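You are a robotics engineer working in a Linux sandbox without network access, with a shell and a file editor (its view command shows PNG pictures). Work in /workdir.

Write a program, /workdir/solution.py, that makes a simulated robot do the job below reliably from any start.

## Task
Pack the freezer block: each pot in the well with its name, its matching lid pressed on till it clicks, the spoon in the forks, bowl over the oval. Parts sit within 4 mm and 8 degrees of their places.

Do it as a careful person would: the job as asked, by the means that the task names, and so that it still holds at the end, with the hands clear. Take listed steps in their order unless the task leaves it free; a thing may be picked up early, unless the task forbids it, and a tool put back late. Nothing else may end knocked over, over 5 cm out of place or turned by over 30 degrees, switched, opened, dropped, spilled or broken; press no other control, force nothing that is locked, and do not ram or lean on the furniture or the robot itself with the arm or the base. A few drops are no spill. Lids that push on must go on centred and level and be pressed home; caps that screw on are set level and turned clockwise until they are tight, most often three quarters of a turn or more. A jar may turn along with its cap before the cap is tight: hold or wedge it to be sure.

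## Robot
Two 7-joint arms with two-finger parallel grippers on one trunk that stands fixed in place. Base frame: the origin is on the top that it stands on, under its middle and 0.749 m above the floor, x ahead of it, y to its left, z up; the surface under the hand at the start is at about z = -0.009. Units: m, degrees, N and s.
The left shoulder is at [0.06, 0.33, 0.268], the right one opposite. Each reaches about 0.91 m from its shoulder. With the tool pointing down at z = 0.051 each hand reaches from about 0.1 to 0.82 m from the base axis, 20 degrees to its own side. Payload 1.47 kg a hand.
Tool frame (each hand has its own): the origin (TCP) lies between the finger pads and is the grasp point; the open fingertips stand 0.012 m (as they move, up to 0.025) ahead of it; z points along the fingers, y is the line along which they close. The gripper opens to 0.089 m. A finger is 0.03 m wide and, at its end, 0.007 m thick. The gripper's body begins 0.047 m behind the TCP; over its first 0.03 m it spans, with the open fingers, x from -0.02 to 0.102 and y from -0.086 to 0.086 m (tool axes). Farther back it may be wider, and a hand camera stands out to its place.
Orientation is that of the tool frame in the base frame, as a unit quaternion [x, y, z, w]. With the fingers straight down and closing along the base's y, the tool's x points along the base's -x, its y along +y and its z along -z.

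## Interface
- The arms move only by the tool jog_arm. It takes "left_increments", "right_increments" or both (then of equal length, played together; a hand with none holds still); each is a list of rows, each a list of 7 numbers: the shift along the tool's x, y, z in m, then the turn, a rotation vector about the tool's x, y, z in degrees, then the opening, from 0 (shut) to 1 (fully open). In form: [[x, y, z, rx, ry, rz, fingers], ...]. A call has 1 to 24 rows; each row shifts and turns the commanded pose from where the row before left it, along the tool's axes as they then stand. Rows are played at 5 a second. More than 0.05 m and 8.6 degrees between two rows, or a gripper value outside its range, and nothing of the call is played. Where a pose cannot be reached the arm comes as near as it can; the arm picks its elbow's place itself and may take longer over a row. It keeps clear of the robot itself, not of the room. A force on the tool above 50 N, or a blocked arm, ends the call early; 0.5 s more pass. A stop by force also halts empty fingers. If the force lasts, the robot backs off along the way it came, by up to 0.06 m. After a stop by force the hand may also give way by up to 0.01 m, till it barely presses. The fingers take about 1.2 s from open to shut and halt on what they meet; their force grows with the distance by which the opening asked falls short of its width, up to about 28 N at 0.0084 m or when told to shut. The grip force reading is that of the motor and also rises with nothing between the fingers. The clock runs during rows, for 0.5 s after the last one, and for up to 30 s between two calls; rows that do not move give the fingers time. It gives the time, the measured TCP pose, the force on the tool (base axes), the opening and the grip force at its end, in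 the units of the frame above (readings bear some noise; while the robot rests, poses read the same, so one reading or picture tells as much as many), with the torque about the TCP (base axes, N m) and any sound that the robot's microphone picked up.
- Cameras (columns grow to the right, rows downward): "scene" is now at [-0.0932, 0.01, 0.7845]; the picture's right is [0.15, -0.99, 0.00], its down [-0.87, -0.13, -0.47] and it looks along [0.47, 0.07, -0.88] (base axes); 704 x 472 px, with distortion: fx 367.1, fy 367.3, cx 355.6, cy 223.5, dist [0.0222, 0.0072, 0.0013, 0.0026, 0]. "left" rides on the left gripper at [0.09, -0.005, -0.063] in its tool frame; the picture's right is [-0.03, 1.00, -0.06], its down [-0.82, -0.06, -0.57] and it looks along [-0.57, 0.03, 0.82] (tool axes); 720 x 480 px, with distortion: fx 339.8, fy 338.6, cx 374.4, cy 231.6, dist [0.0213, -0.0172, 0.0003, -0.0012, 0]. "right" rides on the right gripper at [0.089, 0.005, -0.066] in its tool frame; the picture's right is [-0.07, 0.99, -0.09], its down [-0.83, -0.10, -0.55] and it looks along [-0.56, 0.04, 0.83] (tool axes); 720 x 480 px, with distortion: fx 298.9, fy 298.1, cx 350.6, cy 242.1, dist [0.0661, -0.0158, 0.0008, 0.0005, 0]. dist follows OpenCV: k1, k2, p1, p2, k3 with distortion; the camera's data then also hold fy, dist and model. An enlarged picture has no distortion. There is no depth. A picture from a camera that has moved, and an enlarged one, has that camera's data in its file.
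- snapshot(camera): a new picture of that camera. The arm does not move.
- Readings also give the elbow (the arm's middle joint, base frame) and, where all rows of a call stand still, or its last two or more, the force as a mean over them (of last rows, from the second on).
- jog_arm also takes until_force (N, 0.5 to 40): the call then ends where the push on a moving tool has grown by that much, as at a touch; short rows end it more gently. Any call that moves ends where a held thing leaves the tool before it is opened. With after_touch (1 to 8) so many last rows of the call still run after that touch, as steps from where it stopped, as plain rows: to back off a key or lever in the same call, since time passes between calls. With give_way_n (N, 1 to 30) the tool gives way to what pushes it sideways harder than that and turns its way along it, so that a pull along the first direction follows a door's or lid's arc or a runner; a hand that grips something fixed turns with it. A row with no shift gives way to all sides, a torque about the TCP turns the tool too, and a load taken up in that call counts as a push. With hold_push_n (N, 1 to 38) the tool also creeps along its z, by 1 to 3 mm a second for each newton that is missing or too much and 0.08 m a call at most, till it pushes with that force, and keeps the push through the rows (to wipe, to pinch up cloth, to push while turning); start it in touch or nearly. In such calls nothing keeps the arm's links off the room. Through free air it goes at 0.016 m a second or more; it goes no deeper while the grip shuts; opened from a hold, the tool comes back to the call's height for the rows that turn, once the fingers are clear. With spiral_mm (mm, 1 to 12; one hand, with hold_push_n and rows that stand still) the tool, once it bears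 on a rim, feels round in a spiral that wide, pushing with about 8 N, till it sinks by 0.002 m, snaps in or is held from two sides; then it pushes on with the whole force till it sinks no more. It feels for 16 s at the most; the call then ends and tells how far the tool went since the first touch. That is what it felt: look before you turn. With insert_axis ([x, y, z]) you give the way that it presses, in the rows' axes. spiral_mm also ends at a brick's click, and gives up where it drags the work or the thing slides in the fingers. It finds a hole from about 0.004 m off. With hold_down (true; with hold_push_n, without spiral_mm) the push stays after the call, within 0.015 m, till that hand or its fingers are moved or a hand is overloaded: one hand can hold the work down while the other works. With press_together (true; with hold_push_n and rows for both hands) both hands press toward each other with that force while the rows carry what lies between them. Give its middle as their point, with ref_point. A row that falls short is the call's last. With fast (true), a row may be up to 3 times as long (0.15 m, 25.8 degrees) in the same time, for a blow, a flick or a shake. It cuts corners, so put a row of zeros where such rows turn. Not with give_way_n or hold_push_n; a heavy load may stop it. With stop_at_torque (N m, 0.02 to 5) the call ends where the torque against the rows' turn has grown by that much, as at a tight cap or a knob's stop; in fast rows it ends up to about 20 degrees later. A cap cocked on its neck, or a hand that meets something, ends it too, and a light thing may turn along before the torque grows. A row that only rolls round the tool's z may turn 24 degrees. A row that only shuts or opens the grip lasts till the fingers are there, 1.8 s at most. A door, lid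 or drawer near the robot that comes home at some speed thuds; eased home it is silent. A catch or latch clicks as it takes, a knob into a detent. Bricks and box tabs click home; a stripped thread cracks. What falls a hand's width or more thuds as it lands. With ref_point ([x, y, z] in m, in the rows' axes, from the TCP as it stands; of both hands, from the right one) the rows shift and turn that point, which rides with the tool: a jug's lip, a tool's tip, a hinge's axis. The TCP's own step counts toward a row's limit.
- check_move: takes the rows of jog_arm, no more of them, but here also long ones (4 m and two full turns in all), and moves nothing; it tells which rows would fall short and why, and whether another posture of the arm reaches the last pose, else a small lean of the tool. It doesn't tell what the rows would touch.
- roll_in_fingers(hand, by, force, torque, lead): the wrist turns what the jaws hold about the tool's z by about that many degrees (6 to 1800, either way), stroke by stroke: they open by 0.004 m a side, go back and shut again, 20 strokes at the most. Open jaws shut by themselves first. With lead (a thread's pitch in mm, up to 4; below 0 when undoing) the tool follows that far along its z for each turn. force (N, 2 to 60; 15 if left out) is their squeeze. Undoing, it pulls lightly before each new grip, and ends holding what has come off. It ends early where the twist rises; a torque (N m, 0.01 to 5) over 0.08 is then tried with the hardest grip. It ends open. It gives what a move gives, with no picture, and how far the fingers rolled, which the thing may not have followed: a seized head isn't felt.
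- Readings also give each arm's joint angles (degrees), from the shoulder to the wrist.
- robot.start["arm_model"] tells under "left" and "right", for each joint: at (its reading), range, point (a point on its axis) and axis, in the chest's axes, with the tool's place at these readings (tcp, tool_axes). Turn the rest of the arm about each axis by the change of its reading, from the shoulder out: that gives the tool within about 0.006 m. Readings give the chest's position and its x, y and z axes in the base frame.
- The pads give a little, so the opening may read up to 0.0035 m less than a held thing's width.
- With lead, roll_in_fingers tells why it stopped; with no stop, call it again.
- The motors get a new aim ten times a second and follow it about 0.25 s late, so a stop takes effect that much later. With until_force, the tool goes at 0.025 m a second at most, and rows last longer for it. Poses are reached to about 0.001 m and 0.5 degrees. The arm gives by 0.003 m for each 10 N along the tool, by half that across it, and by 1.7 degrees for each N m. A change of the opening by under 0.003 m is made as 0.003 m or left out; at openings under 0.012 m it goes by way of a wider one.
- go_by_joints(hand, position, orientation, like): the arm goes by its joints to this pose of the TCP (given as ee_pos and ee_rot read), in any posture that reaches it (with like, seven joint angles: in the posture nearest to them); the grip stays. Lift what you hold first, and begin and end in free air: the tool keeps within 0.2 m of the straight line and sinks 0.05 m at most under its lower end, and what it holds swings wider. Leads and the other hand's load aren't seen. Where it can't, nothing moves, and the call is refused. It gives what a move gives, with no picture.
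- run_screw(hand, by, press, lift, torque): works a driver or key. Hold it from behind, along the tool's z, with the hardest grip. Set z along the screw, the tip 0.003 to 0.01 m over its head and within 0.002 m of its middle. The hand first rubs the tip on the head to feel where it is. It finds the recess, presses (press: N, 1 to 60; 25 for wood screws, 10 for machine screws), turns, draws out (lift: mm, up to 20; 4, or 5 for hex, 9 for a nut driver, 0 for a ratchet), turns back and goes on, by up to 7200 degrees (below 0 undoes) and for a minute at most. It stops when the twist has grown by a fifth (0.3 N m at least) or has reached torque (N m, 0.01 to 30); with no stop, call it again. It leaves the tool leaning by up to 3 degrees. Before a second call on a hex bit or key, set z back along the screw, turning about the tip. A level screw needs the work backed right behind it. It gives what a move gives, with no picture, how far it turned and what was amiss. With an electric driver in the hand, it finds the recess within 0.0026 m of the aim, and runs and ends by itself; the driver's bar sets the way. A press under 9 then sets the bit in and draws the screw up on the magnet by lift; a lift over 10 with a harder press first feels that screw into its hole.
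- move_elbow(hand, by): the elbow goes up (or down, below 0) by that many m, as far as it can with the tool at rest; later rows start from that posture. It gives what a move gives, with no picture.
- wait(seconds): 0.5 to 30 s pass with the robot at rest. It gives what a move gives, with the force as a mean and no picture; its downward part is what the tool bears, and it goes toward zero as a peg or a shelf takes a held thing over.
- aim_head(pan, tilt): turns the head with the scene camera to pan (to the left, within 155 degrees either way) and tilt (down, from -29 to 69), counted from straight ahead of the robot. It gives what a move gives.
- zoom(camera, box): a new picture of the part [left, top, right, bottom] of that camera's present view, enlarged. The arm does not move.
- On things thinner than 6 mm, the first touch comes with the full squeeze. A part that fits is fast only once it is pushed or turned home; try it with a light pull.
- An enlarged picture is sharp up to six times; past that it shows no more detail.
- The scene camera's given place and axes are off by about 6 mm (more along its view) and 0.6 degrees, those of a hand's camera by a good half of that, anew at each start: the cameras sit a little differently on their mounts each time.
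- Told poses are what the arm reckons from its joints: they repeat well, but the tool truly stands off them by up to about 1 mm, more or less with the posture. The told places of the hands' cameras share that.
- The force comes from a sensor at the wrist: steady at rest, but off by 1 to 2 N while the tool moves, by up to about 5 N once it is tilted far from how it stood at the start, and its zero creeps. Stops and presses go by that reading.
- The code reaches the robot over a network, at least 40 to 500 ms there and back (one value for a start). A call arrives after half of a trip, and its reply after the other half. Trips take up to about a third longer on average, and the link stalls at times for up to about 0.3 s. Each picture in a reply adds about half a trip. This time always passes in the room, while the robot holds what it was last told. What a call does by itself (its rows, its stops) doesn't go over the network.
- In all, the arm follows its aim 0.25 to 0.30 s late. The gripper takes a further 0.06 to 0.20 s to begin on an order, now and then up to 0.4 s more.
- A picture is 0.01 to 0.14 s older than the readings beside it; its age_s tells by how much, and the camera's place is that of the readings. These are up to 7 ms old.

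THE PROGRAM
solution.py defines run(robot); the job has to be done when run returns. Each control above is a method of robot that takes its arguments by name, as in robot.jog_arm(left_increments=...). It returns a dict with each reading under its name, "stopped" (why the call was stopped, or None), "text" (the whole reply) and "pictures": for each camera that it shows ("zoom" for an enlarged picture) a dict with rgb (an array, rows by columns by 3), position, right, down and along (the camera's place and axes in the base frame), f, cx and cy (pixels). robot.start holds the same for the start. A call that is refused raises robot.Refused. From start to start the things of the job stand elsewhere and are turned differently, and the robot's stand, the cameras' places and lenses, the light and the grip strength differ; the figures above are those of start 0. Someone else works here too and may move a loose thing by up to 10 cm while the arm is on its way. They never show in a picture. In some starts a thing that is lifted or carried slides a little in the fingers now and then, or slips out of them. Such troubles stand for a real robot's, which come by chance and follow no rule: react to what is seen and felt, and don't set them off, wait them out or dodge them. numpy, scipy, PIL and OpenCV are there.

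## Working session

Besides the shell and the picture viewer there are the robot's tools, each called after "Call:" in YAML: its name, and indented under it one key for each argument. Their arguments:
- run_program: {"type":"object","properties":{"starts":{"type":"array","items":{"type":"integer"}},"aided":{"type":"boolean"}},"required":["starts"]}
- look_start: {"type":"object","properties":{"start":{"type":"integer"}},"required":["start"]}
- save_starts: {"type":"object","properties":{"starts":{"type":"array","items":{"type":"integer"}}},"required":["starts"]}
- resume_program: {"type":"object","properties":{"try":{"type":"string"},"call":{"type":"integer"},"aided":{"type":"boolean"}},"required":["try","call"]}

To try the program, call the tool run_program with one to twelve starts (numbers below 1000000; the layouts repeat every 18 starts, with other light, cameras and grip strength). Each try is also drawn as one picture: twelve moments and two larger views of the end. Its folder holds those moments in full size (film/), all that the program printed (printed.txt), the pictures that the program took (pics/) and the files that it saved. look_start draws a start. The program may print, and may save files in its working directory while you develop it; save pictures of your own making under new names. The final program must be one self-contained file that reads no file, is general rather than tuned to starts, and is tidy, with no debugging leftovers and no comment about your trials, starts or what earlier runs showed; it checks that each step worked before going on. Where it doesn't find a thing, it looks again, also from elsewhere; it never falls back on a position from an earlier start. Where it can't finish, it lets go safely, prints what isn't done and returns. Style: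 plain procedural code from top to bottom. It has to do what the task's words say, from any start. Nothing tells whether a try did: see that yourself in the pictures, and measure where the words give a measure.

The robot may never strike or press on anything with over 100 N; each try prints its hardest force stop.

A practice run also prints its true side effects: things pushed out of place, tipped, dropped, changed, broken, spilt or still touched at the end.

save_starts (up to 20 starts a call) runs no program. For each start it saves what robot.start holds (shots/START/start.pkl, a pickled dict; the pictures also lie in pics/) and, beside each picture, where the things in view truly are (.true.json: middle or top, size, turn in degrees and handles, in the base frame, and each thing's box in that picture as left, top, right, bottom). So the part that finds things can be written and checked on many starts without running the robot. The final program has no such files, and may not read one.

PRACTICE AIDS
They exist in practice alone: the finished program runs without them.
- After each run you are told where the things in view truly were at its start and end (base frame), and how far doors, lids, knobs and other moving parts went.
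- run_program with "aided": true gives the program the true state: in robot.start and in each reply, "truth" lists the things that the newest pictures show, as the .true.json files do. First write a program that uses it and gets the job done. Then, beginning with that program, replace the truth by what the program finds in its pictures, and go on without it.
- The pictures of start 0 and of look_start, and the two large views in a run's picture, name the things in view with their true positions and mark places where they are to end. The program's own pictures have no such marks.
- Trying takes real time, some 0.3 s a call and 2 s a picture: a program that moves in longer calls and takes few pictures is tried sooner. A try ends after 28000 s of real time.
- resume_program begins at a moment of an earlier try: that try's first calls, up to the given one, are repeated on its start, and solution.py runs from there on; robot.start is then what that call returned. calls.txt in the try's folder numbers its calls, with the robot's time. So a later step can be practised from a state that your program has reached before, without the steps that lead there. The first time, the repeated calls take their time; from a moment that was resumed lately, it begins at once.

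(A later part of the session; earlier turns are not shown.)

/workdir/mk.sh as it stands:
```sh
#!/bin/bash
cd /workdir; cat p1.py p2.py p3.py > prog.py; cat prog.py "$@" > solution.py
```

```bash
cd /workdir && cat p2.py
```

```text
# ------------------------------------------------------------------------------------ moving

def polar_of(hand, tool):
    """A tool pose as its arm sees it: the wrist's bearing and distance, height, twist and tilt."""
    wrist = apply(tool, WRIST) - SHOULDERS[hand]
    heading = azimuth(tool[:, 1]) + 90
    tilt = turn_between(tool_pose((0, 0, 0), heading), tool)
    return np.r_[azimuth(wrist), norm(wrist[:2]), tool[2, 3], wrap(heading - azimuth(wrist)), tilt]


def from_polar(hand, bearing, distance, height, twist, *tilt):
    tool = tool_pose((0, 0, height), bearing + twist) @ pose(turn=tilt)
    tool[:2, 3] = (SHOULDERS[hand] - apply(tool, WRIST))[:2] + distance * direction(bearing)
    return tool


def posture(hand, tool):
    """Joint angles, elbow and wrist centre for a tool pose, with the arm in an upright plane."""
    flange, along = apply(tool, WRIST) - SHOULDERS[hand], tool[:3, 2]
    forearm = unit(flange * (1, 1, 0))
    for _ in range(8):
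        across = unit(forearm - forearm @ along * along)
        wrist = flange - WRIST_OFFSET * across
        span = np.clip(norm(wrist), 0.1, UPPER_ARM + FOREARM - MM)
        outward, up = unit(wrist * (1, 1, 0)), np.array([0, 0, 1])
        upper = azimuth((wrist[2], wrist @ outward)) - np.degrees(
            np.arccos((UPPER_ARM ** 2 + span ** 2 - FOREARM ** 2) / (2 * UPPER_ARM * span)))
        elbow = UPPER_ARM * direction(upper) @ (up, outward)
        lower = azimuth(np.array([up, outward]) @ (wrist - elbow)) + FOREARM_CRANK
        forearm = direction(lower) @ (up, outward)
    hinge = np.cross(across, along)
    joints = [-SIDE[hand] * azimuth(wrist),
              upper - UPPER_ARM_CRANK,
              0,
              lower - upper + UPPER_ARM_CRANK,
              -SIDE[hand] * angle_about(-forearm, hinge, np.cross(up, outward)),
              angle_about(hinge, forearm, along),
              -SIDE[hand] * angle_about(along, across, tool[:3, 0])]
    return SimpleNamespace(joints=np.array(joints), span=norm(wrist),
                           elbow=SHOULDERS[hand] + elbow, wrist=SHOULDERS[hand] + wrist)


def blend(first, second, share):
    between = first @ pose(turn=share * turn_between(first, second))
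    between[:3, 3] += share * (second - first)[:3, 3]
    return between


def rows_through(w, hand, poses):
    rows = [[*(inv(first) @ second)[:3, 3], *turn_between(first, second), w.opening[hand]]
            for first, second in zip(poses, poses[1:])]
    return {hand + "_increments": np.round(rows, 7).tolist()}


def in_reach(w, hand, path):
    picks = np.linspace(0, len(path) - 1, min(len(path), ROWS))
    poses = [w.aim[hand]] + [path[round(index)] for index in picks]
    try:
        return "fall short" not in call(w, "check_move", **rows_through(w, hand, poses))["text"]
    except w.robot.Refused:
        return False


def move(w, hand, goals, step=0.048, **options):
    """Move in straight lines through the goals; True if the hand got there without a stop."""
    poses = [w.aim[hand]]
    for goal in goals:
        start = poses[-1]
        count = int(max(gap_between(start, goal) / step, angle_between(start, goal) / 8.5)) + 1
        poses += [blend(start, goal, (index + 1) / count) for index in range(count)]
    for first in range(0, len(poses) - 1, ROWS - 1):
        part = poses[first:first + ROWS]
        reply = call(w, "jog_arm", **rows_through(w, hand, part + part[-1:]), **options)
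        off = gap_between(part[-1], measured(w, hand))
        trusted = off < 1.2 * MM and not reply["stopped"] and "give_way_n" not in options
        w.aim[hand] = blend(part[-1], measured(w, hand), 0.3 if trusted else 1)
        if reply["stopped"] or off > 0.012:
            return False
    return True


def set_fingers(w, hand, width):
    opening = float(np.clip(width / FULL_WIDTH, 0, 1))
    if opening != w.opening[hand]:
        w.opening[hand] = opening
        move(w, hand, [w.aim[hand]])


def hover_over(w, tool, height=HOVER):
    """The pose straight above, at which the TCP stays this high however the wrist turns."""
    return raised(tool, w.table + height - apply(tool, WRIST)[2] - WRIST[2])


def rise(w, hand, height):
    """Go up until the hand hovers this high: straight, or else drawing away from the other arm."""
    away = unit((w.aim[hand][:3, 3] - SHOULDERS[OTHER[hand]]) * (1, 1, 0))
    goal = hover_over(w, w.aim[hand], height)
    return goal[2, 3] < w.aim[hand][2, 3] + 3 * MM or any(
        move(w, hand, [pose(aside * away) @ goal], step=0.025) for aside in (0, 0.04))


def kept_clear(hand, tool):
    """The pose drawn in or out until the wrist clears both the arm's foot and the head's pole."""
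    bearing, distance, *rest = polar_of(hand, tool)
    aside = abs(bearing - azimuth(HEAD_POLE[3] - SHOULDERS[hand]))
    return from_polar(hand, bearing, np.clip(distance, 0.222, 0.228 + (aside / 45) ** 3), *rest)


def hand_overhang(w, tool):
    return overhang(w, apply(tool, HAND_OUTLINE)).max()


def swing(w, hand, goal):
    """The way to the goal round the shoulder, above the table and clear of the head's stand."""
    ends = np.array([polar_of(hand, tool) for tool in (w.aim[hand], goal)])
    ends[0, 2] = max(ends[0, 2], w.table + HOVER)
    bearing, _, _, twist, *tilt = abs(ends[1] - ends[0])
    path = np.linspace(*ends, int(max(5, bearing / 10, twist / 30, norm(tilt) / 7.5)) + 2)[:-1]
    return [kept_clear(hand, from_polar(hand, *values)) for values in path] + [goal]


def swing_to(w, hand, goal):
    """Bring the hand through free air to the goal, in shorter moves where it comes near a wall."""
    path = swing(w, hand, goal)
    beyond = [hand_overhang(w, tool) for tool in path]
    if max(beyond) > max(OVERHANG, beyond[0]) or not rise(w, hand, HOVER):
        return False
    stride = 6 if max(beyond) < -0.07 else 2
    for tool in path[:0:-stride][::-1]:
        try:
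            call(w, "go_by_joints", hand=hand, position=tool[:3, 3].tolist(),
                 orientation=Rotation.from_matrix(tool[:3, :3]).as_quat().tolist(),
                 like=posture(hand, tool).joints.tolist())
        except w.robot.Refused:
            return False
        w.aim[hand] = measured(w, hand) if w.reading["stopped"] else tool
        if w.reading["stopped"]:
            return False
    return norm(w.reading[hand + "_elbow"] - posture(hand, goal).elbow) < 0.06


def lookout(hand, bearing):
    """A high pose from which the hand's camera overlooks the table."""
    return from_polar(hand, SIDE[hand] * bearing, 0.24, 0.6, 0, 0, 22, 0)


def park(w, hand):
    """Take the hand out of the way of the other arm and of the scene camera."""
    bearing = min(range(-60, 61, 10), key=lambda b: abs(b) / 30 + strain(w, hand, lookout(hand, b)))
    tool = lookout(hand, bearing)
    return gap_between(w.aim[hand], tool) < 0.07 or swing_to(w, hand, tool)


def park_both(w):
    for hand in sorted(SHOULDERS, key=lambda hand: w.aim[hand][2, 3]):
        park(w, hand)


def travel(w, hand, goal):
    park(w, OTHER[hand])
    return swing_to(w, hand, goal)


def overviews(w):
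    """Pictures of the whole table from ever more places."""
    for bearing, camera in [*product([None], w.mount), *product((-65, 60, 120), SHOULDERS)]:
        if bearing is None:
            park_both(w)
        else:
            tool = lookout(camera, bearing)
            if wall_cost(w, camera, tool) > 5 or not travel(w, camera, tool):
                continue
        view = look(w, camera)
        note_bare_table(w, view)
        yield view


# ---------------------------------------------------------------------------------- planning

def ramp(value, easy, limit):
    """A cost that is 0 up to `easy` and 1 at `limit`, high just beyond that and then infinite."""
    share = max(0, (value - easy) / (limit - easy))
    return share ** 2 if share <= 1 else 20 if share < 1.08 else np.inf


def wall_cost(w, hand, tool, arm=None):
    """A cost for an elbow or a hand that stands out where there may be a wall."""
    elbow = overhang(w, (arm or posture(hand, tool)).elbow) + ARM_RADIUS
    return 5 * (max(0, elbow) / OVERHANG) ** 2 + 8 * ramp(hand_overhang(w, tool), 0, OVERHANG)


def strain(w, hand, tool):
    """How awkward a tool pose is for the arm."""
    arm, flange = posture(hand, tool), apply(tool, WRIST)
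    bearing, _, _, _, roll, bend, twist = arm.joints
    forearm = np.vstack([np.linspace(arm.elbow, arm.wrist, 6), flange])
    costs = (3 * ramp(arm.span, 0.24, 0.142), 3 * ramp(arm.span, 0.52, 0.635),
             ramp(norm((arm.wrist - SHOULDERS[hand])[:2]), 0.16, 0.11),
             2 * ramp(norm((flange - SHOULDERS[OTHER[hand]])[:2]), 0.25, 0.19),
             2 * ramp(norm(forearm[:, None] - HEAD_POLE, axis=-1).min(), 0.17, 0.105),
             ramp(abs(bearing), 90, 165), ramp(abs(roll), 30, 110), 2 * ramp(bend, 30, 10),
             2 * ramp(abs(twist), 0, 162), (180 - tilt_of(tool)) / 15)
    return sum(costs) + wall_cost(w, hand, tool, arm)


def surface_points(pieces):
    """Points spread over convex pieces."""
    shares = np.linspace(0, 1, 9)[:, None, None, None]
    points = [(piece[::1 + len(piece) // 40, None] * shares + piece * (1 - shares)).reshape(-1, 3)
              for piece in pieces]
    points = np.vstack([*pieces, *points])
    return points[np.unique(np.round(points / 0.009), axis=0, return_index=True)[1]]


def hand_points(width, play):
    """Points of the whole hand, with the fingers at this width and opened by the play."""
    fingers = [np.vstack(pair) for pair in zip(gripper_pieces(width), gripper_pieces(width + play))]
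    return np.vstack([*fingers, surface_points(fingers + HAND_BODY)])


def height_maps(w, *spared):
    """Heights of all that stands on the table, but for the spared parts, with growing margins."""
    solids = ROBOT_FEET + [apply(w.block, points * w.scale) for points in [BLOCK_TOP] + FORKS]
    for thing in located(w):
        if not any(thing is other for other in spared):
            solids.extend(pieces_of(w, thing))
    maps = [np.full(MAP_SIZE, w.table, np.float32)]
    for points in sorted(solids, key=lambda points: points[:, 2].max()):
        fill(maps[0], np.transpose(cells_of(points)[::-1]), points[:, 2].max())
    for radius in (1, 2, 2, 4):
        maps.append(grown(maps[-1], radius))
    return np.array(maps)


def room_for(w, thing):
    """The hand's shape, and the height maps for gripping, carrying and seating a thing."""
    def maps_at(place):
        under = [other for other in located(w) if level_gap(other.pose, place) < 0.012]
        return height_maps(w, thing, *under)

    return SimpleNamespace(body=hand_points(GRIP_WIDTH[thing.kind] * w.scale, w.play),
                           gripping=maps_at(thing.pose), carrying=height_maps(w, thing),
                           seating=maps_at(seat_of(w, thing)))


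def overlap(maps, points):
    """How far the points would have to be raised to clear each map."""
    return (maps[(..., *cells_of(points))] - points[:, 2]).max(-1)


def pose_cost(w, maps, body, hand, tool):
    """The arm's strain, plus a cost for a hand that is near things or over unknown ground."""
    cost = strain(w, hand, tool)
    if cost < np.inf:
        points = apply(tool, body)
        cost += np.where(overlap(maps, points) > 0, (np.inf, 40, 5, 2, 0.7), 0).sum()
        cost += 6 * np.sqrt(1 - w.bare[cells_of(points)].mean())
    return cost


def best_few(options, count):
    """The cheapest of these (cost, tool pose, ...) that differ from each other."""
    chosen = []
    for option in sorted(options, key=lambda option: option[0]):
        if option[0] == np.inf or len(chosen) == count:
            break
        if all(angle_between(option[1], other[1]) > 35 or gap_between(option[1], other[1]) > 0.06
               for other in chosen):
            chosen.append(option)
    return chosen


def grasps_of(w, room, thing, lean):
    """Tool poses that close across the thing's axis; in a tight spot, off centre or askew."""
    axis = thing.pose[:3, OWN_AXIS[thing.kind]]
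    headings = range(0, 360, 10) if norm(axis[:2]) < 0.12 else azimuth(axis) + np.array([0, 180])
    skews = (0, -20, 20) if thing.kind == "lid" and len(headings) == 2 else (0,)
    shift = 0 if thing.kind == "pot" else np.clip(0.4 * lean, -10, 10)
    ways = list(product(skews, (9, 3), (shift, -11, 11), [0]))
    if thing.kind == "spoon":
        ways = [(0, 9, shift, along) for along in sorted(range(-36, 37, 4), key=abs)]
    width = GRIP_WIDTH[thing.kind] * w.scale
    floor = heights_of(w, thing).min() + 2 * MM
    finger, tip = gripper_pieces(width)[0], tip_length(width)
    for heading in headings:
        for skew, depth, shift, along in ways:
            point = apply(thing.pose, GRIP_POINT[thing.kind] * w.scale + (along * MM, 0, 0))
            tool = tool_pose(point, heading + skew, lean) @ pose((shift * MM, 0, depth * MM - tip))
            tool = raised(tool, max(0, floor - apply(tool, finger)[:, 2].min()))
            between_pads = apply(inv(tool), point)[2] < tip
            if between_pads and overlap(room.gripping[0], apply(tool, room.body)) < 0:
                yield tool
                if overlap(room.gripping[1], apply(tool, room.body)) < 0:
                    break


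def grasp_cost(w, room, hand, thing, tool):
    """The pose's cost, raised for a repeated grasp and for one that hides the spoon's bowl."""
    repeats = sum(angle_between(tool, tried) < 25 for tried in thing.tried)
    bowl_hidden = thing.kind == "spoon" and thing.pose[:, 0] @ tool[:, 0] > 0
    return pose_cost(w, room.gripping, room.body, hand, tool) + repeats ** 2 + 3 * bowl_hidden


def free_spot(w, room, hand, thing):
    """A place on the table, near the thing and the block, to set the thing down for a new grip."""
    points = map_points(w.table)
    space = ndimage.distance_transform_edt(w.bare & (room.carrying[0] < w.table + MM)) * CELL
    seat = seat_of(w, thing)
    cost = 30 * np.maximum(0, 0.1 + 0.02 * thing.tumbled - space)
    cost += sum(norm(points - place[:3, 3], axis=-1) for place in (thing.pose, seat))
    placer = min(SHOULDERS, key=lambda arm: abs(norm((seat[:3, 3] - SHOULDERS[arm])[:2]) - 0.43))
    for arm in {hand, placer}:
        distance = norm((points - SHOULDERS[arm])[..., :2], axis=-1)
        from_other = norm((points - SHOULDERS[OTHER[arm]])[..., :2], axis=-1)
        cost += 30 * (np.maximum(0, abs(distance - 0.44) - 0.17) + np.maximum(0, 0.23 - from_other))
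    return points[np.unravel_index(cost.argmin(), MAP_SIZE)]


def places_for(w, room, hand, thing, grasp, spot):
    """The best few (cost, tool pose, in the seat?) at which to let go of the grasped thing.

    A thing that lies on another face is set down upright, or as far turned that way as the
    wrist allows.
    """
    held, seat, seats, stops = inv(grasp) @ thing.pose, seat_of(w, thing), [], []
    rolls, yaws = ((0, -4, 4, -8, 8), [0]) if thing.kind == "spoon" else ([0], range(0, 360, 15))
    for roll, yaw in product(rolls, yaws):
        tool = seat @ pose(turn=(roll, 0, yaw)) @ inv(held)
        cost = pose_cost(w, room.seating, room.body, hand, tool) + 6 * ramp(tilt_of(tool), 170, 146)
        twisting = abs(polar_of(hand, tool)[3] - polar_of(hand, grasp)[3])
        seats.append((cost + abs(roll) / 3 + twisting / 100, tool, True))
    axis = np.array([1, 0, 0]) if thing.kind == "spoon" else held[1, :3]
    slant = tilt_of(thing.pose)
    tilts = [0, round(slant, -1), *(tilt for tilt in PART_TURNS[thing.kind] if tilt < slant - 20)]
    for yaw, tilt in product(range(0, 360, 30), {*tilts, *np.negative(tilts)}):
        place = pose(spot, (0, 0, azimuth(seat[:, 0]) + yaw)) @ pose(turn=tilt * axis)
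        tool = raised(place, w.table - heights_of(w, thing, place).min()) @ inv(held)
        fall = max(0, w.table + MM - apply(tool, room.body)[:, 2].min())
        cost = 10 + abs(tilt) / 4 + 8 * ramp(fall, 0, 0.022 if slant > 150 else 0.012)
        cost += 20 * thing.regrips + (thing.kind == "spoon") * abs(wrap(yaw)) / 60
        tool = raised(tool, fall)
        stops.append((cost + pose_cost(w, room.carrying, room.body, hand, tool), tool, False))
    return best_few(seats, 3) + best_few(stops, 3)


def cheapest_route(cost, first, last):
    """The cells, by their flat index, of the cheapest way across a map of costs."""
    nodes = np.arange(cost.size).reshape(cost.shape)
    moves = [(0, 1), (1, 0), (1, 1), (1, -1), (1, 2), (2, 1), (1, -2), (2, -1)]
    here = np.tile(nodes[2:-2, 2:-2].ravel(), len(moves))
    offsets = np.repeat(moves, len(here) // len(moves), axis=0)
    there = here + offsets @ (cost.shape[1], 1)
    weights = (cost.flat[here] + cost.flat[there]) * norm(offsets, axis=1)
    graph = coo_matrix((weights, (here, there)), shape=(cost.size, cost.size))
    onward = dijkstra(graph, directed=False, indices=last, return_predecessors=True)[1]
    route = [first]
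    while onward[route[-1]] >= 0:
        route.append(onward[route[-1]])
    return route


def low_route(w, room, hand, thing, start, goal):
    """Points on the table from start to goal, round what stands there and within reach."""
    points = map_points(w.table)[::5, ::5, :2]
    heights = room.carrying[2, ::5, ::5] - w.table
    cost = 1 + 200 * grown(heights, 7 if thing.kind == "spoon" else 5)
    cost += 60 * grown(heights * (heights > TALL), 10)
    cost += 10 * grown(np.float32(~w.bare[::5, ::5]), 5)
    gaps = np.dstack([norm(points - tool[:2, 3], axis=-1) + MM for tool in (start, goal)])
    shoulder = SHOULDERS[hand][:2]
    leans = [polar_of(hand, tool)[1] - norm(tool[:2, 3] - shoulder) for tool in (goal, start)]
    reach = norm(points - shoulder, axis=-1) + gaps @ leans / gaps.sum(-1)
    bearings = azimuth((points - shoulder).T).T
    wrists = shoulder + reach[..., None] * direction(bearings)
    cost += 5e4 * (np.maximum(0, abs(reach - 0.45) - 0.2) ** 2 + (abs(bearings) > 160))
    for centre, radius in ((SHOULDERS[OTHER[hand]], 0.24), (HEAD_POLE[3], 0.145)):
        cost += 5e4 * np.maximum(0, radius - norm(wrists - centre[:2], axis=-1)) ** 2
    route = cheapest_route(cost, *gaps.reshape(-1, 2).argmin(0))
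    return np.vstack([start[:2, 3], points.reshape(-1, 2)[route[1:-1]], goal[:2, 3]])


def carry_path(w, room, hand, thing, start, goal):
    """A low way for the loaded hand to just above the goal, and the strain that it adds."""
    route = low_route(w, room, hand, thing, start, goal)
    along = np.r_[0, np.cumsum(norm(np.diff(route, axis=0), axis=1))]
    ends = polar_of(hand, start), polar_of(hand, goal)
    bearing, _, _, twist, *tilt = ends[1] - ends[0]
    load = np.vstack([room.body, surface_points(pieces_of(w, thing, inv(start) @ thing.pose))])
    path, count = [], int(max(along[-1] / 0.022, norm([bearing + twist, *tilt]) / 8)) + 2
    for share in np.linspace(0, 1, count):
        point = np.array([np.interp(share * along[-1], along, values) for values in route.T] + [0])
        polar = ends[0] + share * (ends[1] - ends[0])
        for _ in range(3):
            tool = from_polar(hand, *polar)
            tool[:3, 3] = point
            polar[:2] = polar_of(hand, tool)[:2]
        path.append(kept_clear(hand, tool) if 0 < share < 1 else tool)
    ground = np.where(room.carrying[3] > w.table + TALL, room.carrying[1], room.carrying[3])
    needed = np.array([overlap(ground, apply(tool, load)) for tool in path]) + CARRY_GAP
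    needed = ndimage.grey_dilation(needed, structure=-0.015 * np.array([2, 1, 0, 0, 0, 1, 2]))
    path = [raised(tool, height) for tool, height in zip(path, needed)]
    worst = max(strain(w, hand, tool) for tool in path) if needed.max() < 0.2 else np.inf
    return path, max(0, worst - min(50, max(strain(w, hand, start), strain(w, hand, goal))))


def plans_for(w, room, hand, thing):
    """Pairs of a grasp and a place to let go, each with its cost."""
    spot = free_spot(w, room, hand, thing)
    for lean in LEANS:
        grasps = [(grasp_cost(w, room, hand, thing, tool), tool)
                  for tool in grasps_of(w, room, thing, lean)]
        for cost, grasp in best_few(grasps, 2):
            approach = swing(w, hand, hover_over(w, grasp))[1:]
            cost += max(wall_cost(w, hand, tool) for tool in approach)
            for more, goal, _ in places_for(w, room, hand, thing, grasp, spot):
                yield SimpleNamespace(hand=hand, grasp=grasp, goal=goal, path=None,
                                      cost=cost + more)


def plan_pick(w, thing):
    """Bring the hand that can best take the thing on its way above it; gives hand and grasp."""
    room = room_for(w, thing)
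    plans = [plan for hand in SHOULDERS for plan in plans_for(w, room, hand, thing)]
    while plans:
        plan = min(plans, key=lambda plan: plan.cost)
        if plan.cost == np.inf:
            break
        if plan.path is None:
            plan.path, more = carry_path(w, room, plan.hand, thing, plan.grasp, plan.goal)
            plan.cost += more
        elif not travel(w, plan.hand, hover_over(w, plan.grasp)):
            plans = [other for other in plans if other.grasp is not plan.grasp]
        elif in_reach(w, plan.hand, [plan.grasp, *plan.path, plan.goal]):
            return plan.hand, plan.grasp
        else:
            plan.cost = np.inf
    return None


def views_round(w, hand, point, angles):
    """Pictures of the point from those (twist, lean, distance) that the hand can take up."""
    maps, body = height_maps(w), hand_points(FULL_WIDTH, 0)
    for twist, lean, distance in angles:
        tool = tool_pose(point, azimuth(point - SHOULDERS[hand]) + twist, lean)
        bearing, reach, *rest = polar_of(hand, tool @ pose((-0.01, 0, -distance)))
        tool = from_polar(hand, bearing, np.clip(reach, 0.24, 0.58), *rest)
        aimed = unit(apply(inv(tool), point) - CAMERA) @ CAMERA_AXIS > 0.92
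        in_sight = overlap(maps[2], np.linspace(apply(tool, CAMERA), point, 20)[:-5]) < 0
        fits = pose_cost(w, maps, body, hand, tool) < 40 and wall_cost(w, hand, tool) < 10
        if aimed and in_sight and fits and travel(w, hand, tool):
            set_fingers(w, hand, FULL_WIDTH)
            yield look(w, hand)


def close_views(w, point):
    """Up to three pictures of the point from different sides, by whichever hands can take them."""
    hands = sorted(SHOULDERS, key=lambda hand: abs(norm((point - SHOULDERS[hand])[:2]) - 0.42))
    rounds = (views_round(w, hand, point, product((-twist, 0, twist), [lean], [0.165]))
              for twist, lean in ((115, -8), (70, 22), (50, -25), (30, 40)) for hand in hands)
    return list(islice(chain.from_iterable(rounds), 3))
```

```bash
cd /workdir && cat p3.py
```

```text
# -------------------------------------------------------------------------------- the steps

def look_round(w):
    """Find the table's edges before the arms move, and once more with the arms raised."""
    for _ in range(2):
        for camera in w.mount:
            note_table_edges(w, look(w, camera))
        place_walls(w)
        park_both(w)


def calibrate(w):
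    """Find the block and use its rings to correct all three cameras."""
    w.block, sightings = None, []
    park_both(w)
    for camera in w.mount:
        view = look(w, camera)
        view = look_closer(w, view, search_block(view, None)[0][:3, 3], 0.2)
        found = spot_block(w, view)
        if found:
            w.block, w.scale, edges = found
            sightings.append((view, edges))
            break
    else:
        return False
    angles = [(-110, 0, 0.16), (-55, 25, 0.17), (0, -15, 0.2), (55, 25, 0.17), (110, 0, 0.16)]
    for hand in ("right", "left"):
        for view in views_round(w, hand, w.block[:3, 3], angles):
            found = spot_block(w, view)
            if found:
                sightings.append((view, found[2]))
    for _ in range(2):
        sightings = adjust_cameras(w, sightings)
        if len(sightings) < 4:
            return False
    name_wells(w, sightings)
    w.bare = over_block(w, map_points(w.table), 0.06)
    return True


def is_doubtful(thing, seen):
    likeliest = seen.kind, min(COLOURS, key=partial(colour_cost, seen.tint))
    well_seen = seen.camera == "scene" and seen.misfit < EXACT_FIT
    return not well_seen or likeliest != (thing.kind, thing.colour)


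def check_closely(w, matches):
    """Look from nearby at doubtful matches and all others of their hue; True if there were any."""
    matches = [(thing, seen) for thing, seen in matches if not thing.tumbled]
    doubts = [seen.tint for thing, seen in matches if is_doubtful(thing, seen)]
    unchecked = [seen for _, seen in matches
                 if not seen.checked and any(hue_gap(doubts, seen.tint) < 12)]
    for seen in unchecked:
        views, seen.checked = close_views(w, seen.pose[:3, 3]), True
        if views:
            for seen.kind, (place, _) in seen.fits.items():
                seen.fits[seen.kind] = fit_pose(w, seen, views, place, SLIDING)
            conclude(w, seen, views)
        else:
            seen.fits = {kind: (place, 2 * misfit) for kind, (place, misfit) in seen.fits.items()}
    return bool(unchecked)


def add_sightings(w, view, sightings, ignored):
    """Add what this view shows to the sightings, keeping the best one at each place."""
    known = [*located(w), *ignored, *(seen for seen in sightings if seen.misfit < CLEAR_FIT)]
    fresh = sight_things(w, view, stray_colour(w, view, known, list(SHOULDERS.values()), 0.82))
    kept = []
    for seen in sorted(sightings + fresh, key=lambda seen: seen.misfit - seen.checked):
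        if all(gap_between(seen.pose, other.pose) > 0.04 for other in kept):
            kept.append(seen)
    return kept


def all_clear(wanted, matches):
    clear = [thing.tumbled or seen.fits[thing.kind][1] < CLEAR_FIT for thing, seen in matches]
    return sum(clear) == len(wanted)


def survey(w, ignored=()):
    """Look over the table until each missing part is matched with a stray coloured spot."""
    wanted, sightings, matches = [thing for thing in w.things if thing.pose is None], [], []
    for view in chain(overviews(w), [None]):
        if view:
            sightings = add_sightings(w, view, sightings, ignored)
        matches = match_things(wanted, sightings)
        while (all_clear(wanted, matches) or not view) and check_closely(w, matches):
            matches = match_things(wanted, sightings)
        if all_clear(wanted, matches):
            break
    for thing, seen in matches:
        thing.pose, misfit = seen.fits[thing.kind]
        thing.tumbled = thing.tumbled or misfit > CLEAR_FIT
        thing.tint = thing.tint if thing.tumbled else seen.tint
    place_walls(w)


def first_guesses(w, thing, views, point):
    """Likely poses at the place near the point where the views agree on the thing's colour."""
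    grid = np.moveaxis(np.mgrid[-30:31, -30:31, -4:16], 0, -1) * 4 * MM + point
    votes = np.zeros(grid.shape[:3])
    others = [points for other in located(w) for points in pieces_of(w, other)]
    for view in views:
        known = 1 - np.maximum(view.hidden, silhouette(view, others, MM))
        score = np.float32(resembles(chroma_of(view.rgb), thing.tint) * (0.2 + 1.8 * known) - known)
        votes += sample(score, project(view, grid).reshape(len(grid), -1, 2)).reshape(votes.shape)
    votes = ndimage.gaussian_filter(votes.clip(0), 1.5 if thing.kind == "spoon" else 3)
    lifted = grid[..., 2] - ground_under(w, grid) - 0.7 * heights_of(w, thing, np.eye(4)).max()
    votes = (votes - lifted) * (lifted > 0)
    if votes.max() < 0.25:
        return []
    middle = grid[np.unravel_index(votes.argmax(), votes.shape)]
    patches = [cut_patch(w, view, thing, pose(middle), 0.05, 64) for view in views]
    if thing.kind == "spoon":
        place = spoon_from_bowl(w, patches, thing, middle)
        return [place @ pose(turn=(roll, 0, 0)) for roll in range(0, 360, 45)]
    turns = [(0, 0), *product(range(0, 360, 30), (30, 60, 90))]
    guesses = [pose(middle, tilt * np.r_[direction(yaw), 0]) for yaw, tilt in turns]
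    guesses = sorted(guesses, key=partial(mismatch, w, patches, thing))[:5]
    return guesses + [guess @ TURNED_OVER for guess in guesses]


def at_rest(w, thing, place):
    """The nearest pose in which the thing lies squarely on the table or the block."""
    up = place[2, :3]
    if thing.kind == "spoon":
        square = np.r_[0, direction(45 * round(azimuth(up[1:]) / 45))]
    else:
        square = up * ((0, 0, 1) if abs(up[2]) > 0.7 else (1, 1, 0))
    place = place @ turning(square + 1e-9, up)
    return raised(place, ground_under(w, place[:3, 3]) - heights_of(w, thing, place).min())


def inspect(w, thing):
    """Find from several sides how a thing lies that may have fallen; False if it is not there."""
    last, thing.pose = thing.pose, None
    point = np.r_[last[:2, 3], w.table + 0.02]
    views = close_views(w, point)
    if not views:
        return False
    if norm(point - w.block[:3, 3]) < 0.17:
        any(follow_block(w, view) for view in views)
    seats = [seat_of(w, thing, well) for well in ([None] if thing.kind == "spoon" else FOODS)]
    seats = [seat for seat in seats if gap_between(last, seat) < 0.12]
    guesses = [*seats, at_rest(w, thing, last), *first_guesses(w, thing, views, point)]
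    free = [fit_pose(w, thing, views, guess, tumbling(thing, guess)) for guess in guesses]
    fits = [fit_pose(w, thing, views, place, SLIDING)
            for place in seats + [at_rest(w, thing, place) for place, _ in free]]
    fits += [(place, 1.2 * misfit + 0.02) for place, misfit in free]
    fits = [(place, misfit) for place, misfit in fits
            if misfit < LOOSE_FIT and place[2, 3] > ground_under(w, place[:3, 3])]
    if fits:
        thing.pose = min(fits, key=lambda fit: fit[1] * (1 + tilt_of(fit[0]) / 2000))[0]
        if thing.kind == "lid" and tilt_of(thing.pose) > 90:
            thing.pose = thing.pose @ TURNED_OVER
    return bool(fits)


def touch_top(w, thing, width, leans):
    """Set the fingertips lightly on top of a thing; gives the hand and how proud it stands."""
    maps, body = room_for(w, thing).gripping, hand_points(width, 0)
    piece, options = pieces_of(w, thing)[-1], []
    top = np.r_[piece.mean(0)[:2], piece[:, 2].max()]
    for hand, heading, lean in product(SHOULDERS, range(0, 360, 15), leans):
        from_tip = pose((np.sign(lean) * FINGER_HALF, 0, -tip_length(width)))
        tool = tool_pose(top, heading, lean) @ from_tip
        way = 3 * gap_between(tool, w.aim[hand]) + angle_between(tool, w.aim[hand]) / 40
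        options.append((pose_cost(w, maps, body, hand, tool) + way + abs(lean) / 5, tool, hand))
    for _, tool, hand in best_few(options, 8):
        above = raised(tool, 0.04)
        near = gap_between(above, w.aim[hand]) < 0.03 and angle_between(tool, w.aim[hand]) < 45
        if (near or travel(w, hand, hover_over(w, tool))) and in_reach(w, hand, [above, tool]):
            set_fingers(w, hand, width)
            move(w, hand, [above], 0.02)
            move(w, hand, [raised(tool, 0.012)], 0.005, until_force=6)
            move(w, hand, [raised(tool, -0.02)], 0.0015, until_force=3)
            return hand, (measured(w, hand) - tool)[2, 3]
    return None, np.inf


def find_again(w, thing):
    """Look for a thing that was moved or has fallen, first nearby and then all over the table."""
    last, ignored = thing.pose, []
    found = last is not None and inspect(w, thing)
    if found and level_gap(thing.pose, last) > 0.05:
        found = inspect(w, thing)
    while not found and len(ignored) < 4:
        survey(w, ignored)
        if thing.pose is None:
            break
        ignored.append(SimpleNamespace(kind=thing.kind, pose=thing.pose))
        found = not thing.tumbled or inspect(w, thing)
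    thing.unfelt = thing.tumbled and thing.kind == "lid"
    thing.tumbled = thing.tumbled and not found
    return found


def track(w, hand, thing):
    """Update the thing's place from the hand's picture; gives its displacement, or None."""
    view = look(w, hand)
    if notice_moves(w, view):
        return None
    freedoms = SLIDING if thing.kind == "spoon" or abs(thing.pose[2, 2]) < 0.9 else SLIDING[:2]
    place, misfit = fit_pose(w, thing, [view], thing.pose, freedoms)
    if misfit > LOOSE_FIT:
        thing.tumbled = True
        return None
    displacement, thing.pose = place @ inv(thing.pose), place
    return displacement


def holding(w, hand):
    return w.reading[hand + "_width"] > w.opening[hand] * FULL_WIDTH + 4 * MM


def pick(w, hand, thing, grasp):
    """Close in on the thing under the hand's camera and grip it."""
    width = GRIP_WIDTH[thing.kind] * w.scale
    w.opening[hand] = (width + w.play) / FULL_WIDTH
    above = heights_of(w, thing).max() + 0.012 - apply(grasp, gripper_pieces(width)[0])[:, 2].min()
    for height, step, options in ((above + 0.02, 0.03, {}), (0, 0.005, {"until_force": 6})):
        displacement = track(w, hand, thing)
        if displacement is None or gap_between(displacement @ grasp, grasp) > 0.008:
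            return False
        grasp = displacement @ grasp
        goals = [raised(grasp, max(height, above)), raised(grasp, height)]
        if not move(w, hand, goals, step, **options):
            if gap_between(measured(w, hand), grasp) > 3 * MM:
                thing.tumbled = True
                return False
            move(w, hand, [raised(w.aim[hand], 4 * MM)])
    set_fingers(w, hand, width - SQUEEZE)
    thing.tumbled = not holding(w, hand) or abs(w.reading[hand + "_width"] - width) > 6 * MM
    return not thing.tumbled


def lift_by_hollow(w, lid):
    """Spread the fingers on the middle of a lid and rise; gives the hand if the lid came along.

    A lid's outline is the same either way up, but only an upturned one can be lifted like this.
    """
    hand, proud = touch_top(w, lid, 0, [0])
    if not hand:
        return None
    move(w, hand, [raised(w.aim[hand], 2 * MM)])
    set_fingers(w, hand, SPREAD_WIDTH)
    rise(w, hand, HANDOVER)
    misfit = fit_pose(w, lid, [look(w, hand)], measured(w, hand) @ ON_FINGERTIPS, SLIDING, 1)[1]
    lid.unfelt = proud < -5 * MM and misfit > LOOSE_FIT
    return hand if misfit < LOOSE_FIT else None


def hand_over(w, giver, lid):
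    """Turn a lid over by passing it to the other hand, tips to tips; gives the hand that has it."""
    taker, width, back = OTHER[giver], GRIP_WIDTH["lid"] * w.scale, pose((0, 0, -0.07))
    held = {giver: ON_FINGERTIPS, taker: pose((0, 0, tip_length(width) - 4 * MM), (180, 0, 0))}
    meeting = {hand: tool_pose((0.45, 0, w.table + HANDOVER), -90 * SIDE[hand], 90)
               @ pose(-held[hand][:3, 3]) for hand in held}
    if travel(w, giver, meeting[giver]) and swing_to(w, taker, meeting[taker] @ back):
        set_fingers(w, taker, width + PLAY)
        move(w, taker, [meeting[taker]], 0.004, until_force=3)
        set_fingers(w, taker, width - SQUEEZE)
    lid.held = holding(w, taker)
    holder, idle = (taker, giver) if lid.held else (giver, taker)
    set_fingers(w, idle, PRESS_WIDTH if lid.held else FULL_WIDTH)
    move(w, idle, [w.aim[idle] @ back], 0.01)
    spot = free_spot(w, room_for(w, lid), holder, lid)
    travel(w, holder, raised(tool_pose(spot, azimuth(spot - SHOULDERS[holder])), HANDOVER))
    if not lid.held:
        lower(w, giver)
        set_fingers(w, giver, PRESS_WIDTH)
    lid.pose, lid.tumbled = measured(w, holder) @ held[holder], not lid.held
    return holder


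def drag_clear(w, thing):
    """Draw a thing towards open space with the fingertips on its top; gives the hand, if any."""
    points = surface_points(pieces_of(w, thing))
    space = ndimage.distance_transform_edt(height_maps(w, thing)[0] < points[:, 2].min() + 5 * MM)
    step = max(lathe((25, 0)), key=lambda step: sum(
        np.tanh(space[cells_of(points + share * step)] / 8).sum() for share in (0.3, 0.6, 1)))
    hand = touch_top(w, thing, 0, LEANS[:6])[0]
    if hand:
        move(w, hand, [pose(step) @ w.aim[hand]], 0.002, hold_push_n=4)
        thing.pose, thing.tumbled = pose(step) @ thing.pose, True
    return hand


def take(w, thing):
    """Try to get hold of the thing, or else to free it; gives the hand that did so, if any."""
    giver = thing.unfelt and tilt_of(thing.pose) < 15 and lift_by_hollow(w, thing)
    if giver:
        return hand_over(w, giver, thing)
    for w.play in (PLAY, TIGHT_PLAY):
        plan = plan_pick(w, thing)
        if plan:
            hand, grasp = plan
            thing.tried.append(grasp)
            thing.held = pick(w, hand, thing, grasp)
            return hand
    return drag_clear(w, thing)


def held_pose(w, hand, thing, held, view):
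    """Where the thing sits in the fingers: it can slide between the pads and pivot about them."""
    tool = measured(w, hand)
    freedoms = np.vstack([np.c_[tool[:3, :3].T, np.zeros((3, 3))], np.r_[0, 0, 0, tool[:3, 1]]])
    place, misfit = fit_pose(w, thing, [view], tool @ held, freedoms, stiffness=0.3)
    thing.pose = place if misfit < EXACT_FIT else tool @ held
    return inv(tool) @ thing.pose


def insert(w, hand, thing, goal, attempt):
    """Lower the held thing into its seat; True once the hand has got down to the goal.

    The thing may have slid down in the fingers, so each new attempt may stop a little higher.
    """
    above = raised(goal, SEAT_DEPTH[thing.kind] * w.scale + 4 * MM)
    if not move(w, hand, [above], 0.01, until_force=8):
        return False
    for feel_round in (False, True):
        if feel_round:
            down = (-goal[2, :3]).tolist()
            move(w, hand, [w.aim[hand]] * 4, hold_push_n=10, spiral_mm=4, insert_axis=down)
        below = raised(w.aim[hand], goal[2, 3] - 5 * MM - w.aim[hand][2, 3])
        move(w, hand, [below], 0.002, until_force=9, give_way_n=2)
        if not holding(w, hand):
            return False
        slack = SEAT_SLACK[thing.kind] + (attempt + 1.5 * feel_round) * MM
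        if measured(w, hand)[2, 3] - goal[2, 3] < slack:
            thing.pose = seat_of(w, thing)
            return True
    return False


def seat_ready(w, thing):
    """Whether the thing can go into its seat: a lid has to wait for its pot."""
    return thing.kind != "lid" or any(pot.packed for pot in w.things if pot.colour == thing.colour)


def deliver(w, hand, thing, tries):
    """Try so often to put the held thing into its seat; failing that, set it down on the table."""
    held, tilted = inv(measured(w, hand)) @ thing.pose, tilt_of(thing.pose) > 8
    if tilted:
        held = held_pose(w, hand, thing, held, look(w, hand))
    notice_moves(w, look(w, "scene"))
    for attempt in range(tries + 2):
        thing.pose = w.aim[hand] @ held
        room, may_seat = room_for(w, thing), attempt < tries and seat_ready(w, thing)
        places = places_for(w, room, hand, thing, w.aim[hand], free_spot(w, room, hand, thing))
        for _, goal, in_seat in sorted(places, key=lambda place: place[0]):
            path, cost = carry_path(w, room, hand, thing, w.aim[hand], goal)
            if cost < np.inf and (may_seat or not in_seat) and in_reach(w, hand, path + [goal]):
                break
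        else:
            break
        arrived = move(w, hand, path, 0.03)
        thing.pose = measured(w, hand) @ held
        if not holding(w, hand):
            break
        view, on_block = look(w, hand), inv(w.block) @ goal @ held
        held = held_pose(w, hand, thing, held, view)
        if not arrived or notice_moves(w, view):
            continue
        if not in_seat:
            move(w, hand, [raised(goal, -0.01)], 0.003, until_force=4)
            thing.pose = measured(w, hand) @ held
            square = thing.kind != "spoon" and not tilted and tilt_of(thing.pose) < 8
            thing.tumbled = not (square and may_seat and holding(w, hand))
            thing.pose, thing.regrips = at_rest(w, thing, thing.pose), thing.regrips + 1
            return
        if follow_block(w, view) or follow_block(w, look(w, "scene")) or attempt:
            corrected = w.block @ on_block @ inv(held)
            if level_gap(corrected, goal) < 0.012 and insert(w, hand, thing, corrected, attempt):
                return
        if not holding(w, hand):
            break
    thing.tumbled = True
    if holding(w, hand):
        lower(w, hand)


def lower(w, hand):
    move(w, hand, [raised(w.aim[hand], w.table - w.aim[hand][2, 3])], 0.005, until_force=4)


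def let_go(w, hand):
    if holding(w, hand):
        set_fingers(w, hand, w.reading[hand + "_width"] + w.play + MM)
    rise(w, hand, 0.12)


def press_lid(w, lid):
    """Press a lid that lies level on its pot until it clicks; True if it is home."""
    for force in (35, 40):
        hand, proud = touch_top(w, lid, PRESS_WIDTH, LEANS[:6])
        if not -2.5 * MM < proud < 4 * MM:
            return False
        move(w, hand, [raised(w.aim[hand], -0.033)], 0.0015, until_force=force)
        if not lid.clicked:
            move(w, hand, [w.aim[hand]] * 10, hold_push_n=38)
        rise(w, hand, 0.12)
        if lid.clicked:
            return True
    return False


def is_seated(w, thing):
    offset = inv(seat_of(w, thing)) @ thing.pose
    turned = max(tilt_of(offset), abs(azimuth(offset[:, 0])) if thing.kind == "spoon" else 0)
    return norm(offset[:3, 3]) < 3 * MM and turned < 6


def looks_seated(w, thing, view):
    place, misfit = fit_pose(w, thing, [view], seat_of(w, thing), SLIDING, stiffness=0.1)
    return misfit < LOOSE_FIT and gap_between(place, seat_of(w, thing)) < 3.5 * MM


def check_seats(w, things, views):
    """Parts that neither these views nor further ones show in their seats must be found again."""
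    for view in chain(views, (look_closer(w, view, w.block[:3, 3], 0.17) for view in overviews(w))):
        if follow_block(w, view):
            for thing in things:
                thing.pose = seat_of(w, thing)
            things = [thing for thing in things if not looks_seated(w, thing, view)]
        if not things:
            break
    for thing in things:
        thing.packed, thing.tumbled = False, True


def pack(w, thing):
    """Bring one part into its seat, finding and gripping it anew as often as that takes."""
    w.current, failed_presses = thing, 0
    for _ in range(14):
        if (thing.pose is None or thing.tumbled) and not find_again(w, thing):
            return False
        if is_seated(w, thing):
            thing.pose = seat_of(w, thing)
            if thing.kind != "lid" or press_lid(w, thing) or thing.clicked:
                return True
            failed_presses += 1
            if failed_presses == 1:
                thing.tumbled = True
                continue
        latched = thing.kind == "lid" and thing.clicked
        hand = seat_ready(w, thing) and not latched and w.blockages < 4 and take(w, thing)
        if not hand:
            return False
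        if thing.held:
            deliver(w, hand, thing, 0 if failed_presses > 1 or thing.unfelt else 3)
            thing.held, failed_presses = False, 0
        let_go(w, hand)
        if not thing.tumbled and is_seated(w, thing):
            check_seats(w, [thing], [look(w, hand)])
    return False


def pack_all(w):
    """Pots, then lids, each from the middle wells outward, then the spoon, then a last look."""
    survey(w)
    kinds = list(SHAPES)
    w.things.sort(key=lambda thing: (kinds.index(thing.kind),
                                     abs(w.wells.get(thing.colour, CRADLE)[0])))
    for _ in range(3):
        for thing in w.things:
            if not thing.packed and seat_ready(w, thing):
                thing.packed = pack(w, thing)
        check_seats(w, [thing for thing in w.things if thing.packed and thing.kind != "pot"], [])
        if all(thing.packed for thing in w.things):
            break


def name_of(thing):
    return "spoon" if thing.kind == "spoon" else f"{FOODS[thing.colour]} {thing.kind}"


def new_thing(kind, colour):
    return SimpleNamespace(
        kind=kind, colour=colour, tint=COLOURS[colour], pose=None,
        tried=[], regrips=0,  # the grasps used on it, and how often it was set down on the way
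        tumbled=False,        # it may lie any way, and has to be inspected
        unfelt=False,         # a lid that may lie upside down
        held=False, clicked=False, packed=False)


def new_world(robot):
    w = SimpleNamespace(
        robot=robot, reading=robot.start, blockages=0,
        opening=dict.fromkeys(SHOULDERS, 1.0), play=PLAY,
        mount={camera: np.eye(4) for camera in ("scene", "left", "right")},
        block=None, scale=1.0, table=0.0, bare=np.ones(MAP_SIZE, bool),
        edge_counts=np.zeros((360, len(EDGE_BINS) - 1)), current=None,
        things=[new_thing(*part) for part in [*product(("pot", "lid"), FOODS), ("spoon", "pink")]])
    w.aim = {hand: measured(w, hand) for hand in SHOULDERS}
    return w


def run(robot):
    w = new_world(robot)
    try:
        look_round(w)
        if any(calibrate(w) for _ in range(3)):
            pack_all(w)
        else:
            print("The freezer block was not found.")
    except robot.Refused as refusal:
        print("A call was refused:", refusal)
    for hand in SHOULDERS:
        if holding(w, hand):
            lower(w, hand)
        let_go(w, hand)
    park_both(w)
    left = [name_of(thing) for thing in w.things if not thing.packed]
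    print("Not done: " + ", ".join(left) if left else "The freezer block is packed.")
```

```bash
cd /workdir && ./mk.sh && wc -l solution.py && python -m py_compile solution.py && grep -nE "open\(|truth|pickle|imwrite|start [0-9]" solution.py
```

```text
1736 solution.py
```

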